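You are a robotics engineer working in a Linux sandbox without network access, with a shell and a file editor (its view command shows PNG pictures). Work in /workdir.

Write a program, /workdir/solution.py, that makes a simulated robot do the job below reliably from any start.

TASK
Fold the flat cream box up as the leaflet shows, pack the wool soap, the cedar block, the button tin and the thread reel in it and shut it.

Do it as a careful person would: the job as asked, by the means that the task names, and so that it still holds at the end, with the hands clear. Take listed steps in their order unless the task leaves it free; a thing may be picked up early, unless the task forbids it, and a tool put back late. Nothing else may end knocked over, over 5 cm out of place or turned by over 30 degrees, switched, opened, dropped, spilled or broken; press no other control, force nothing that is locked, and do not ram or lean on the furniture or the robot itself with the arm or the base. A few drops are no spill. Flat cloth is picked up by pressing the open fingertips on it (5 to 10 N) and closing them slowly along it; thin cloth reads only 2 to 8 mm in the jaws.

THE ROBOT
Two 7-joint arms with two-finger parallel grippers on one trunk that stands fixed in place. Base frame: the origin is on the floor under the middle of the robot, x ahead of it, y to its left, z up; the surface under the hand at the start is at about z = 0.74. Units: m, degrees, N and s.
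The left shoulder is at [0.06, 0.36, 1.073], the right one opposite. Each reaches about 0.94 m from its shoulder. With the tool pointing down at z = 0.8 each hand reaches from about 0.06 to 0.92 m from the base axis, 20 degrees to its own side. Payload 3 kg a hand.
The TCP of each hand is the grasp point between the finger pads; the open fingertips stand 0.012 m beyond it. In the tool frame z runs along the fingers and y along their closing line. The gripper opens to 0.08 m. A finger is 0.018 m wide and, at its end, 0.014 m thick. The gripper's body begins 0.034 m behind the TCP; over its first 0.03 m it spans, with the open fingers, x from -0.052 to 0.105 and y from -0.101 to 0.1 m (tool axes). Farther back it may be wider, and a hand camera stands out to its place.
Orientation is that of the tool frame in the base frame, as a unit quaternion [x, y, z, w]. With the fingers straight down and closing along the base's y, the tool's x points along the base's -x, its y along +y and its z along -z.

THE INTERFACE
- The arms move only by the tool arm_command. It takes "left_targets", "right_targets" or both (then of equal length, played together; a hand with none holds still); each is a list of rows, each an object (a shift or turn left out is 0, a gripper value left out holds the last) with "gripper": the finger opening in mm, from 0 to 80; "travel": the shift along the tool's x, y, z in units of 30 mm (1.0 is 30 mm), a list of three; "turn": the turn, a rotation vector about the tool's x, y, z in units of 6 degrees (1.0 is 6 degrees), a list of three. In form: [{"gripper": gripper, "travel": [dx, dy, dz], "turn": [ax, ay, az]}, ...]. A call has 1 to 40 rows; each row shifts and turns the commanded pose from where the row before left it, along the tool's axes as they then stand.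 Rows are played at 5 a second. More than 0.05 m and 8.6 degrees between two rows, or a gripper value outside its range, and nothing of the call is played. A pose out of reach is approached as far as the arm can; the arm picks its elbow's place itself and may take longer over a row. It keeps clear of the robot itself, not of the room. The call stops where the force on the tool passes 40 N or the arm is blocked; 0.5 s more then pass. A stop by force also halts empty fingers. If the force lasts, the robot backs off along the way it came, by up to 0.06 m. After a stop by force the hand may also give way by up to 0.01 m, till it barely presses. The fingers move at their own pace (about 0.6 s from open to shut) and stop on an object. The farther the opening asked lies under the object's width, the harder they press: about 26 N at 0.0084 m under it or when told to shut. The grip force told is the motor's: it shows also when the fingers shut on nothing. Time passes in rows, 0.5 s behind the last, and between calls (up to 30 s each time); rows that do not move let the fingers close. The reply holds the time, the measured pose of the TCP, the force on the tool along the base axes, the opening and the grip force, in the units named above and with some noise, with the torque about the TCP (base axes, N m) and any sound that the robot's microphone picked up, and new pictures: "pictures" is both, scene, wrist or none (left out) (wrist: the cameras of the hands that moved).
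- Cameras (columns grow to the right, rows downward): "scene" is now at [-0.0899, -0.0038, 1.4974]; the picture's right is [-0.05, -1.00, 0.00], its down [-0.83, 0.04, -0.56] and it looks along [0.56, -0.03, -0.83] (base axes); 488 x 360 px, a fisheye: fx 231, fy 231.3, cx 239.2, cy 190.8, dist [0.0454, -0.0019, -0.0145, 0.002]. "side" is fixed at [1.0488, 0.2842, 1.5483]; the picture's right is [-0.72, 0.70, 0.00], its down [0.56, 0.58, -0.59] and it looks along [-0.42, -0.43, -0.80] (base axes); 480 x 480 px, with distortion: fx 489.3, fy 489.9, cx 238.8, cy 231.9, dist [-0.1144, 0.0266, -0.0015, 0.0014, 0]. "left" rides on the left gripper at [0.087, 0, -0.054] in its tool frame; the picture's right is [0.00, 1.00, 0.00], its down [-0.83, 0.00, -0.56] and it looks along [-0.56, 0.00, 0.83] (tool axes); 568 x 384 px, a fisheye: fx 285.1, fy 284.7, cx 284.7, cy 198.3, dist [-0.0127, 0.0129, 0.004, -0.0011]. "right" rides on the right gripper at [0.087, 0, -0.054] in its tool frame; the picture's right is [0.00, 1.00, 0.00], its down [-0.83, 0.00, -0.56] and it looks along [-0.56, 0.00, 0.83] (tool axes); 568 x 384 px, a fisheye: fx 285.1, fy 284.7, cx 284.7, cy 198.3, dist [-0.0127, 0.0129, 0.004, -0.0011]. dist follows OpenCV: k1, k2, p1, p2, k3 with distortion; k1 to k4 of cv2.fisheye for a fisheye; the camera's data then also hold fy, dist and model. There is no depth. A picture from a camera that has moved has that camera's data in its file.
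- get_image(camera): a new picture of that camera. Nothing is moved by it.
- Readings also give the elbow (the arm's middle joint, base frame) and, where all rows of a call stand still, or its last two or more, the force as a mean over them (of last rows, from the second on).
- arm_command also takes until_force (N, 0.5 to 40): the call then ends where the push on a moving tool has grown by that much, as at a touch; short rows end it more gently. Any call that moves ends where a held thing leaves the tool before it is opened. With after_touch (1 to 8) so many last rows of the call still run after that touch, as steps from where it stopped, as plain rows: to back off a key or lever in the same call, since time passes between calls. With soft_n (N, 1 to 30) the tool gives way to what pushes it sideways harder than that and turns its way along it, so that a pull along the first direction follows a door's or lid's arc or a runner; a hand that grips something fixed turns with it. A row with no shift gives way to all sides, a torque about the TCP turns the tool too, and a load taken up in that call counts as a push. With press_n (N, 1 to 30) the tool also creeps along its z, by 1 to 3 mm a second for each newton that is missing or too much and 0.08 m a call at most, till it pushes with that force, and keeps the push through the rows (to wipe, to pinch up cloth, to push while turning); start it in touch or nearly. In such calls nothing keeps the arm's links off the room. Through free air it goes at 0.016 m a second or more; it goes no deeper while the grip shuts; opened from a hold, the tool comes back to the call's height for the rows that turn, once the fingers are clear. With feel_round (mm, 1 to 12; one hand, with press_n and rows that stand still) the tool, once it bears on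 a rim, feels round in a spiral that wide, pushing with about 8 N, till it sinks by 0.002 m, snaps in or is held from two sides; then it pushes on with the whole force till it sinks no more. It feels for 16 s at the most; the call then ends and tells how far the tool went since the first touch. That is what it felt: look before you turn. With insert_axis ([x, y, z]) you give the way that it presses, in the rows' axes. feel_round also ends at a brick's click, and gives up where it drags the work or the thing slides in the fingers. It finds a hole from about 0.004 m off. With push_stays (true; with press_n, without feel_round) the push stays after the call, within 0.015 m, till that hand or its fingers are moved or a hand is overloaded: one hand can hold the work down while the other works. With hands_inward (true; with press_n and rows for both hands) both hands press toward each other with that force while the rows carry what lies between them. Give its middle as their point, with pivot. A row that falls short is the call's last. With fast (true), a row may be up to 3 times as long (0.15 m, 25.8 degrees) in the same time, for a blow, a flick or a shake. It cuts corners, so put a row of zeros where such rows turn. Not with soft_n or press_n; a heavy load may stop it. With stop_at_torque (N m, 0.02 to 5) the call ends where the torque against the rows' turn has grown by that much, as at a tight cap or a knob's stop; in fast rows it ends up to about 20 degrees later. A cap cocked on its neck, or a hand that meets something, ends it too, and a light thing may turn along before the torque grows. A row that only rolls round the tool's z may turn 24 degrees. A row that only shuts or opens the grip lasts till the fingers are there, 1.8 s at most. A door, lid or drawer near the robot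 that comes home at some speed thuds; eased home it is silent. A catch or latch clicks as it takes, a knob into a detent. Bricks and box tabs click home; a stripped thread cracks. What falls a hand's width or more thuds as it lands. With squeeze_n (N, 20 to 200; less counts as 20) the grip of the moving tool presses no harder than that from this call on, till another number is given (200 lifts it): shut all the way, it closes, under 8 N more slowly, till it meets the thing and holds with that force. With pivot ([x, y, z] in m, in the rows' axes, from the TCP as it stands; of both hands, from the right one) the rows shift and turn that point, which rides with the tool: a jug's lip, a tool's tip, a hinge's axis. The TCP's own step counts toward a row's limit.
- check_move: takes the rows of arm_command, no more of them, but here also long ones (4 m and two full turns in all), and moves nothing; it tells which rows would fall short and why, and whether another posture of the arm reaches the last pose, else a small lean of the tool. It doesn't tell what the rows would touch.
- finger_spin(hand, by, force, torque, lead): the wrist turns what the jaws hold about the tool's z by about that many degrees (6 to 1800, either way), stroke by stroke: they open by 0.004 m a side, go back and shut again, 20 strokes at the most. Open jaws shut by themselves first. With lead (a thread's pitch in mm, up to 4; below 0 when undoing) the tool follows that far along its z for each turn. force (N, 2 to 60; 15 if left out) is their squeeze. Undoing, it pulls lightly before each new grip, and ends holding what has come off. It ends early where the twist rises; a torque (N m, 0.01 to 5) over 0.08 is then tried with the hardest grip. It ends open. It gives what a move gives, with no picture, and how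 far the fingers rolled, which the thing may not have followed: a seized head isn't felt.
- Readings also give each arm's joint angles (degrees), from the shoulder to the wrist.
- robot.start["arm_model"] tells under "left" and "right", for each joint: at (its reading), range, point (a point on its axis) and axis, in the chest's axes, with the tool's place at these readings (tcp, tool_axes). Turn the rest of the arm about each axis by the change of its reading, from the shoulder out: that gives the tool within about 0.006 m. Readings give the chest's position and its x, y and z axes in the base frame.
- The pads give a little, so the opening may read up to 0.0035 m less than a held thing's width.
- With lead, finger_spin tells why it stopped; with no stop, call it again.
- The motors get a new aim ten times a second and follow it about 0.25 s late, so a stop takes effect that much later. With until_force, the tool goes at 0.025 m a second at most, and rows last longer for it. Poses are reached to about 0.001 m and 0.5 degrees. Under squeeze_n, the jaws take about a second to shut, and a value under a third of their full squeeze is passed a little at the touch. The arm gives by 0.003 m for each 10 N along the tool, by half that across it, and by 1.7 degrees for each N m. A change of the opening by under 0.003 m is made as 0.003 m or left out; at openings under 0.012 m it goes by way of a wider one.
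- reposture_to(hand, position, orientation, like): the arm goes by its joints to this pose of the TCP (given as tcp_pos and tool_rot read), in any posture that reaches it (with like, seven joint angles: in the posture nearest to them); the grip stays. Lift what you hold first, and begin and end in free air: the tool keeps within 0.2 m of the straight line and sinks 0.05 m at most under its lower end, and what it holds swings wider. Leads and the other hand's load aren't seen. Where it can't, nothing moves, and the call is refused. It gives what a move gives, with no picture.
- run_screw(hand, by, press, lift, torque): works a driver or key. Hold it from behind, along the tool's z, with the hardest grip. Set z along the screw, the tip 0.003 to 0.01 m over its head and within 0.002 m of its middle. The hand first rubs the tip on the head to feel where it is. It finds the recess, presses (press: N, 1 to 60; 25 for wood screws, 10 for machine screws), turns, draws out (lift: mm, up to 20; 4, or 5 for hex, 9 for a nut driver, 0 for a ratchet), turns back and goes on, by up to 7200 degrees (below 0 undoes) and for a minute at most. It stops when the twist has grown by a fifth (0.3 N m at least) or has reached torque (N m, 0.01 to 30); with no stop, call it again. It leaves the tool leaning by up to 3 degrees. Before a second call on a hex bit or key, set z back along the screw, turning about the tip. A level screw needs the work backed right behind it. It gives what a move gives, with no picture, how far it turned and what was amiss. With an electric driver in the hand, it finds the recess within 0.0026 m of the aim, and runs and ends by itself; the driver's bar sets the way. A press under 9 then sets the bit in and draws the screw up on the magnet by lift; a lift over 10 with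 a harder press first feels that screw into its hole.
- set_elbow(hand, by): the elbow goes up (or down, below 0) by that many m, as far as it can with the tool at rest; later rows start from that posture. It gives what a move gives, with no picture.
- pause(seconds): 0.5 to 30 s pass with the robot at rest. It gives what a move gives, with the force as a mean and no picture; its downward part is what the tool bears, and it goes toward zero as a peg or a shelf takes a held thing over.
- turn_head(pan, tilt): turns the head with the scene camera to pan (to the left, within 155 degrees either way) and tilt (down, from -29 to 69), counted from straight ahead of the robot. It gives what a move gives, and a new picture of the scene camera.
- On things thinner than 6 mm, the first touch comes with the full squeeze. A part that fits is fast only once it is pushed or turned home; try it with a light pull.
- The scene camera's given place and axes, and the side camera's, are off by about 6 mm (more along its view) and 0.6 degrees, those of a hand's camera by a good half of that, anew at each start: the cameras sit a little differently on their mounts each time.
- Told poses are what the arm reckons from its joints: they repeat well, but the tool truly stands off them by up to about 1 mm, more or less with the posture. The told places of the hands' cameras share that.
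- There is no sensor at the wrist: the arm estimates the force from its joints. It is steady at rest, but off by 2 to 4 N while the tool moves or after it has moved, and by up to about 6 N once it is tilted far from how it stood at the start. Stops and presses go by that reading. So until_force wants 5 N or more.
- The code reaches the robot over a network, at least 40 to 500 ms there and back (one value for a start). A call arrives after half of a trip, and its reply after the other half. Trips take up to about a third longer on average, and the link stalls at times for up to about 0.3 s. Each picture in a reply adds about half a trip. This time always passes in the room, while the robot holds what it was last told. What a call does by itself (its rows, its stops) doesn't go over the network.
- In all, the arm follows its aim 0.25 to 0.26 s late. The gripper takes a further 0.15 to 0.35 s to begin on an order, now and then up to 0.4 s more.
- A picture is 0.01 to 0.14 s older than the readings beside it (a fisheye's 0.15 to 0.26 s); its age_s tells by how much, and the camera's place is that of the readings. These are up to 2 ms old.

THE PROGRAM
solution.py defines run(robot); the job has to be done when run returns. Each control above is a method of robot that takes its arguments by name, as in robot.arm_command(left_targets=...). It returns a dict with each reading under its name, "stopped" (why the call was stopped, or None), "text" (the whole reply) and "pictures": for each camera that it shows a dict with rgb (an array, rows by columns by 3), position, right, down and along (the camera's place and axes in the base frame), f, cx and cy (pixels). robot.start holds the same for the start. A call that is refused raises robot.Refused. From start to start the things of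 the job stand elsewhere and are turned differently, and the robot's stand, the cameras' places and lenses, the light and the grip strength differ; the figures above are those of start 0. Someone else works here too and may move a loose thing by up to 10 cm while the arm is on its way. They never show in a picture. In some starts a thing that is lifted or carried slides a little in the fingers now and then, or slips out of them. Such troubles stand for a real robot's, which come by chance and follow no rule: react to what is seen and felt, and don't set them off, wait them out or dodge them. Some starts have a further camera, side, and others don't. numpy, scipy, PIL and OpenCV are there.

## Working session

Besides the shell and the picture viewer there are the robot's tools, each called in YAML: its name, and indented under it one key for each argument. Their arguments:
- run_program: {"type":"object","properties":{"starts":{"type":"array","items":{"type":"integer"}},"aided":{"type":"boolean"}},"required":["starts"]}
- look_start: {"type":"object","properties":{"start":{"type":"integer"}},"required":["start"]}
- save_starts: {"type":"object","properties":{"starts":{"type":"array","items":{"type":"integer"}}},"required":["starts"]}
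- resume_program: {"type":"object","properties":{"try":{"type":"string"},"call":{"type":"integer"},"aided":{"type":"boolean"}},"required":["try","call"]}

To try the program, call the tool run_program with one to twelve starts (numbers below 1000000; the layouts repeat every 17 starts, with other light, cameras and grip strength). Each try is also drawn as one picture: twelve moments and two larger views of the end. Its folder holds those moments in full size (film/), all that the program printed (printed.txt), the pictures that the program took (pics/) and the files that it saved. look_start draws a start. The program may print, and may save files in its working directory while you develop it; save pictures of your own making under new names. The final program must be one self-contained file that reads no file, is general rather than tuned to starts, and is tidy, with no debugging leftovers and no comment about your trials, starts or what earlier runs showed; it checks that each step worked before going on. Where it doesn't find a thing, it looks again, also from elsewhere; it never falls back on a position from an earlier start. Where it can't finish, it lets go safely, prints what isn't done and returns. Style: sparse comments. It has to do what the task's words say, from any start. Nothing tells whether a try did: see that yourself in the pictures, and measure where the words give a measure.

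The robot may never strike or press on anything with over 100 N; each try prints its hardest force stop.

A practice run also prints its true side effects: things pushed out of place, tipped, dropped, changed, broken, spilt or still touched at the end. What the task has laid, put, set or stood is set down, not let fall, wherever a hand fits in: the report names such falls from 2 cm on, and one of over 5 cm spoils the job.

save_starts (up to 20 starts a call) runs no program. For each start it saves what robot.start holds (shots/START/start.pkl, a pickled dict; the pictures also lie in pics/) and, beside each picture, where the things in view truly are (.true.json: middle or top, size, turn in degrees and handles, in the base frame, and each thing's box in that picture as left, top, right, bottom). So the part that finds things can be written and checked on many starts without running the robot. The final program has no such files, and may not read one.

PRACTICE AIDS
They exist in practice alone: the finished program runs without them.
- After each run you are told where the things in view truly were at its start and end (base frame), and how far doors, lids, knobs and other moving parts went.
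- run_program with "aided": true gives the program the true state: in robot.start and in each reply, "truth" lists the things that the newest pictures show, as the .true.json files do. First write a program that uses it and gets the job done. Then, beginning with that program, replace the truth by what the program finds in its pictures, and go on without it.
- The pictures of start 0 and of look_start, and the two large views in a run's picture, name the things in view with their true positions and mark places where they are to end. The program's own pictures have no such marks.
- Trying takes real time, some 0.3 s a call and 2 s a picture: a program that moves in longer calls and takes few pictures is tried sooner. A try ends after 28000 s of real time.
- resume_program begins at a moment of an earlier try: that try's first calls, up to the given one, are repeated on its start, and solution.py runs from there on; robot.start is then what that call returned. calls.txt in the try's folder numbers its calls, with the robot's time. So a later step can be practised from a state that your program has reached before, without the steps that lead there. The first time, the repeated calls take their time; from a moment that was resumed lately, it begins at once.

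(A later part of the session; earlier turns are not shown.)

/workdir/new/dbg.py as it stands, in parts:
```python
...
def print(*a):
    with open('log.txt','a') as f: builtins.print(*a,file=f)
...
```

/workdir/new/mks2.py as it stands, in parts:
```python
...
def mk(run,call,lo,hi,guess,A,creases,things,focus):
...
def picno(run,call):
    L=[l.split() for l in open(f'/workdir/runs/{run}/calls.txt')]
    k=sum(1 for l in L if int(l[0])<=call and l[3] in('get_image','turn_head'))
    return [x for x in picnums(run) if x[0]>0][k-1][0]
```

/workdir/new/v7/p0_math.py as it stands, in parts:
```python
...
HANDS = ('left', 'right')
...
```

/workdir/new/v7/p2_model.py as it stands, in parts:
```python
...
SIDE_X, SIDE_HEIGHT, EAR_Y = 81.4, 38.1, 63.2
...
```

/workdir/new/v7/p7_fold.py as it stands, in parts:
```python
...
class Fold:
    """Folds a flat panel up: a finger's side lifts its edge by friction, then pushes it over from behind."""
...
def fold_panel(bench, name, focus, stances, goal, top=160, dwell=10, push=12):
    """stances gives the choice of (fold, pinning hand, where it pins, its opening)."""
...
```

View /workdir/runs/191_start207/film.png

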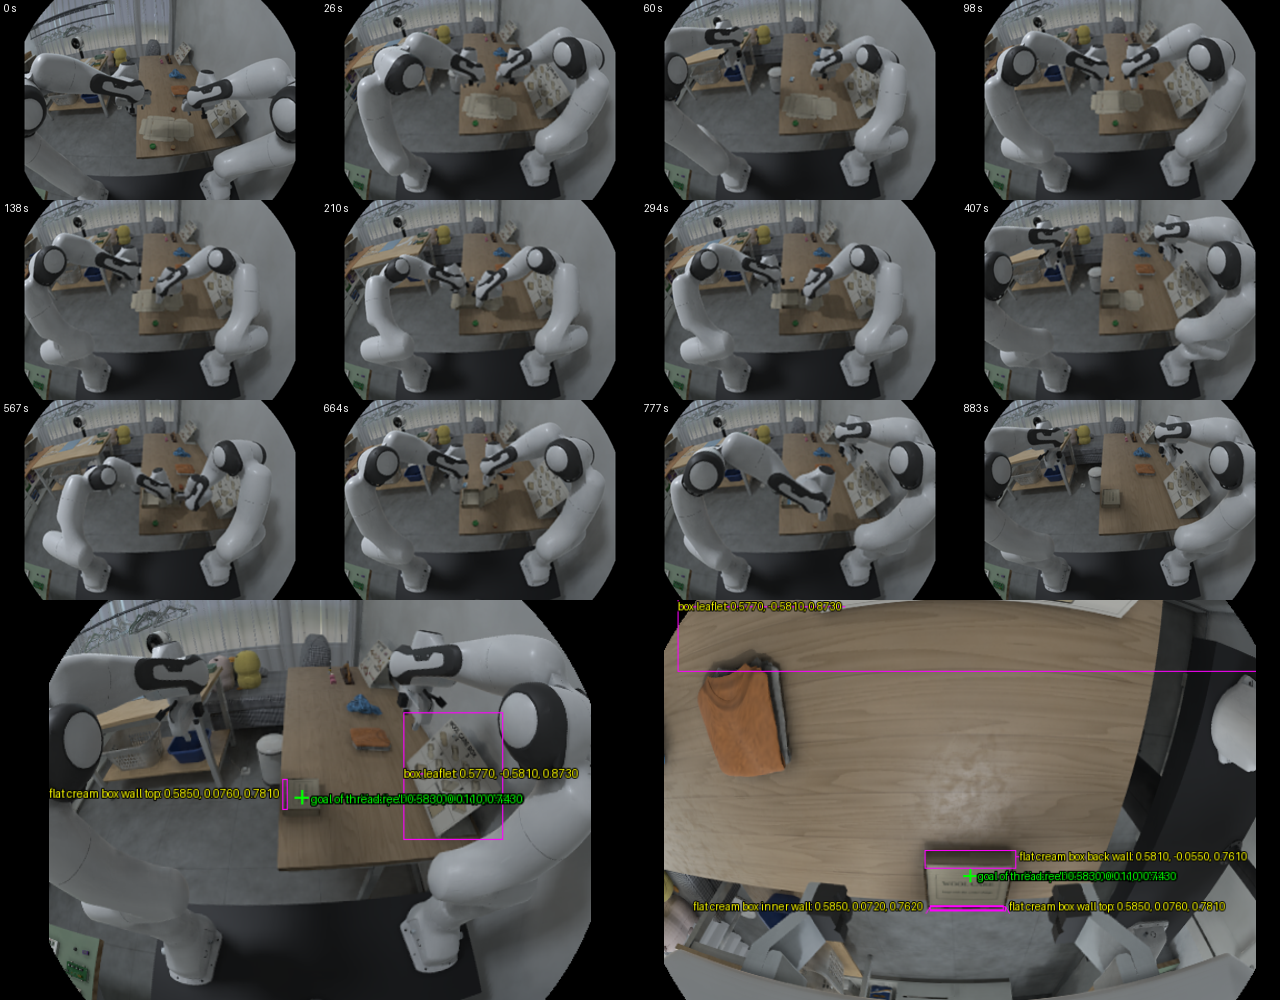

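```bash
cd /workdir/new; cat > o25.py <<'E'
from mks2 import *
r='191_start207'; n=picno(r,85); print(n)
mk(r,85,n-1,n,(575,15,179),{},{'right side':(0,20)},[(826,-3,-10),(709,-256,180),(360,-13,0),(336,-148,0)],0)
E
python3 o25.py | cut -c1-150; cat > extra.py <<'E'
_po=Fold.push_over
def po(s,start,top,dwell):
    print('hand',s.hand); _po(s,start,top,dwell)
Fold.push_over=po
def side(bench):
    s=1
    def stances():
        return [(Fold(bench, h, 'right side', SIDE_HEIGHT, bench.side(h), (12 * bench.side(h), 42 * bench.side(h))),
                 holder, (-14 * s, 50 * bench.side(holder)[1]), 80) for h, holder in (HANDS, HANDS[::-1])]
    fold_panel(bench, 'right side', 0, stances, 82)
STAGES=[side]
E
./bld 191_start207 85 side side
```

```text
101
calib [523.6 -79.2 740.9] 168.6469064759521 {'scene': array([ 0.6, -2.9, -2.1,  0.2,  0. ,  0.4]), 'left': array([ 0.1,  0.3, -1.6, -0.5, -0.2, -0.3])
0.8716839221337451 [570.1  17.5 740.9] 179.25161639568637 {'front wall': 0, 'rim': 0, 'inner wall': 0, 'back wall': 0, 'lid': 0, 'flap': 0, 'right tab
```

resume_program:
  try: "191_start207"
  call: 85
  aided: true

```text
start 207: the program ran to its end; ended at 148 s after 25 calls; force stops 0; side effects: none; picture: runs/192_start207/film.png
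truly, at the start (base frame, m): flat cream box middle [0.524, -0.079, 0.741], turned 169.0 degrees; wool soap middle [0.826, -0.003, 0.749], turned -10.0 degrees; flat cream box inside top [0.524, -0.081, 0.743], turned 169.0 degrees; cedar block middle [0.705, -0.22, 0.749], turned 149.0 degrees; button tin middle [0.36, -0.013, 0.749], turned -80.0 degrees; thread reel middle [0.336, -0.148, 0.75], turned 123.0 degrees; flat cream box lid flap middle [0.476, -0.318, 0.741], turned to 0.0 degrees (shut 90.0, open 0.0); flat cream box right lid wing middle [0.401, -0.228, 0.741], turned to 0.0 degrees (shut 90.0, open 0.0); flat cream box lid middle [0.491, -0.243, 0.741], turned to -0.0 degrees (shut 90.0, open 0.0); flat cream box right front ear middle [0.442, 0.026, 0.741], turned to -0.0 degrees (shut 90.0, open 0.0); flat cream box back wall middle [0.507, -0.164, 0.741], turned to -0.0 degrees (shut 90.0, open 0.0); flat cream box left lid wing middle [0.58, -0.264, 0.741], turned to 0.0 degrees (shut 90.0, open 0.0); flat cream box inner wall middle [0.55, 0.05, 0.741], turned to 0.0 degrees (shut 90.0, open 0.0); flat cream box right back ear middle [0.408, -0.143, 0.741], turned to 0.0 degrees (shut 90.0, open 0.0); flat cream box wall top middle [0.545, 0.028, 0.741], turned to -0.0 degrees (shut 90.0, open 0.0); flat cream box front wall middle [0.541, 0.005, 0.741], turned to -0.0 degrees (shut 90.0, open 0.0)
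truly, at the end (base frame, m): flat cream box middle [0.572, 0.017, 0.742], turned 179.0 degrees; wool soap middle [0.826, -0.003, 0.749], turned -10.0 degrees; flat cream box inside top [0.572, 0.016, 0.743], turned 179.0 degrees; cedar block middle [0.709, -0.253, 0.749], turned 179.0 degrees; button tin middle [0.36, -0.013, 0.749], turned -80.0 degrees; thread reel middle [0.336, -0.148, 0.75], turned 123.0 degrees; flat cream box wall top middle [0.573, 0.126, 0.742], turned to -0.0 degrees (shut 90.0, open 0.0); flat cream box front wall middle [0.573, 0.104, 0.742], turned to 0.0 degrees (shut 90.0, open 0.0); flat cream box back wall middle [0.571, -0.069, 0.742], turned to 0.0 degrees (shut 90.0, open 0.0); flat cream box inner wall middle [0.573, 0.149, 0.742], turned to -0.0 degrees (shut 90.0, open 0.0); flat cream box right front ear middle [0.482, 0.104, 0.761], turned to -22.7 degrees (shut 90.0, open 0.0); flat cream box right back ear middle [0.48, -0.065, 0.761], turned to -22.7 degrees (shut 90.0, open 0.0); flat cream box lid middle [0.569, -0.15, 0.742], turned to -0.0 degrees (shut 90.0, open 0.0); flat cream box right side middle [0.49, 0.018, 0.761], turned to 89.3 degrees (shut 90.0, open 0.0); flat cream box left front ear middle [0.674, 0.103, 0.742], turned to 0.0 degrees (shut 90.0, open 0.0); flat cream box left back ear middle [0.671, -0.07, 0.742], turned to 0.0 degrees (shut 90.0, open 0.0)
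truly, parts that move: flat cream box lid flap turns from 90 (shut) to 0 (open) degrees: 0 at the start, 0 to 0 on the way, 0 at the end; flat cream box right lid wing turns from 90 (shut) to 0 (open) degrees: 0 at the start, 0 to 0.1 on the way, 0.1 at the end; flat cream box lid turns from 90 (shut) to 0 (open) degrees: -0 at the start, -0 to -0 on the way, -0 at the end; flat cream box right front ear turns from 90 (shut) to 0 (open) degrees: -0 at the start, -47.9 to -0 on the way, -22.7 at the end; flat cream box back wall turns from 90 (shut) to 0 (open) degrees: -0 at the start, -0 to -0 on the way, 0 at the end; flat cream box left lid wing turns from 90 (shut) to 0 (open) degrees: 0 at the start, 0 to 0.1 on the way, 0.1 at the end; flat cream box inner wall turns from 90 (shut) to 0 (open) degrees: 0 at the start, 0 to 0 on the way, -0 at the end; flat cream box right back ear turns from 90 (shut) to 0 (open) degrees: 0 at the start, -47.9 to 0 on the way, -22.7 at the end
```

```bash
cd /workdir/new; ./tr "lift|push_over" 16; cp extra.plain extra.py; cp final_v7.py ../solution.py
```

```text
17:01:40
=== 192_start207
  side 110  | hand left; 110 Rside=89
   
95 117 feel_edge<lift L[135.6 -3.7 2 ] lag[-0.8 0.6 0.5] F[3 0 1] r F[1 3 21] 
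96 118 feel_edge<lift L[132.1 -4.1 2.2] lag[1.8 0.4 0.2] F[8 0 3] r F[1 3 21] 
97 119 feel_edge<lift L[131.8 -4 2.2] lag[3.2 0.6 -0.1] F[10 -1 2] r F[0 3 21] 
98 121 lift L[121.8 -5.1 23.2] lag[2.5 -0.5 -2 ] F[10 -3 -1] r F[-2 2 19] 
99 122 lift L[137.2 -35.1 16.6] lag[-0.7 -0.6 -0.2] F[2 -1 -2] r F[-2 0 20] 
100 124 push_over<po L[129.3 -34 2.9] lag[0.3 0.7 -0.6] F[4 3 1] r F[-2 0 20] 
101 129 push_over<po L[66.9 -33.8 19.1] lag[-1.1 0.7 6.5] F[6 1 14] r F[-3 -1 20] 
103 142 push_over<po L[122.6 -35.4 57.1] lag[-1.6 -0.9 -0.7] F[1 1 -0] r F[-2 0 20] 
```

```bash
cd /workdir; cmp solution.py runs/191_start207/solution.py && echo same; sed -n 1,16p solution.py; grep -n "#" solution.py | grep -v -- "-----" | cut -c1-170; grep -n -E "truth|open\(|pickle|imwrite|np\.(save|load)" solution.py; grep -n "print(" solution.py | cut -c1-150; grep -n "fix" solution.py | sed -n 1,8p | cut -c1-140
```

```text
same
"""Folds the flat mailer box, packs four things into it and shuts it.

Lengths are in mm and angles in degrees. A pose is (position, rotation matrix).
The box frame lies under the middle of the box's floor, with y toward the lid.
"""
import collections
import contextlib
import functools
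import itertools
import re

import cv2
import numpy as np
from scipy.optimize import differential_evolution
from scipy.spatial.transform import Rotation

95:ELBOW_ROOM = {'left': 110, 'right': 12}  # beyond the shoulder; on the right are the leaflet and a wall
279:        self.aim.update({h: (self.pose(h)[0], self.aim[h][1]) for h in paths})  # drops what adds up over many rows
1726:            for slack in (5, 10):  # the outer pad may have caught on the wall's top edge
1814:        # Under a lid that has been bent before, the back wall leans out, and has to be taken farther down.
1870:            # A low lid is taken near its end, or the hand's body would come down on the flap.
1913:            self.arms.go(self.hand, self.away(45, 5))  # or the lid would spring against this hand and shove the box along
1157:        print('%s: %s' % (what, trouble))
1301:        print('%s: %s' % (thing.name, trouble))
2037:            print('Stopped: %s. Not done: %s.' % (trouble, ', '.join(name for name, _ in STEPS[done:])))
2043:        print('The hands could not be drawn back: %s' % trouble)
483:    """A picture; fix is its camera's mounting error (shift and turn), wood the table's tone as that camera sees it."""
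485:    def __init__(self, camera, picture, hands, fix, wood):
486:        self.camera, self.picture, self.fix, self.wood = camera, picture, fix, wood
501:        return 1000 * vec(*self.picture['position']) + self.fix[:3] @ self.told
505:        axes = cv2.Rodrigues(np.radians(self.fix[3:]))[0].T @ self.told
585:    keys, fixes = list(doubt), {view.camera: view.fix for view in views}
586:    sigma, moved = vec(*doubt.values()), vec(*[fixes[key[0]][key[1]] if key[0] in fixes else 0 for key in keys])
614:        for camera, fix in fixes.items():
```

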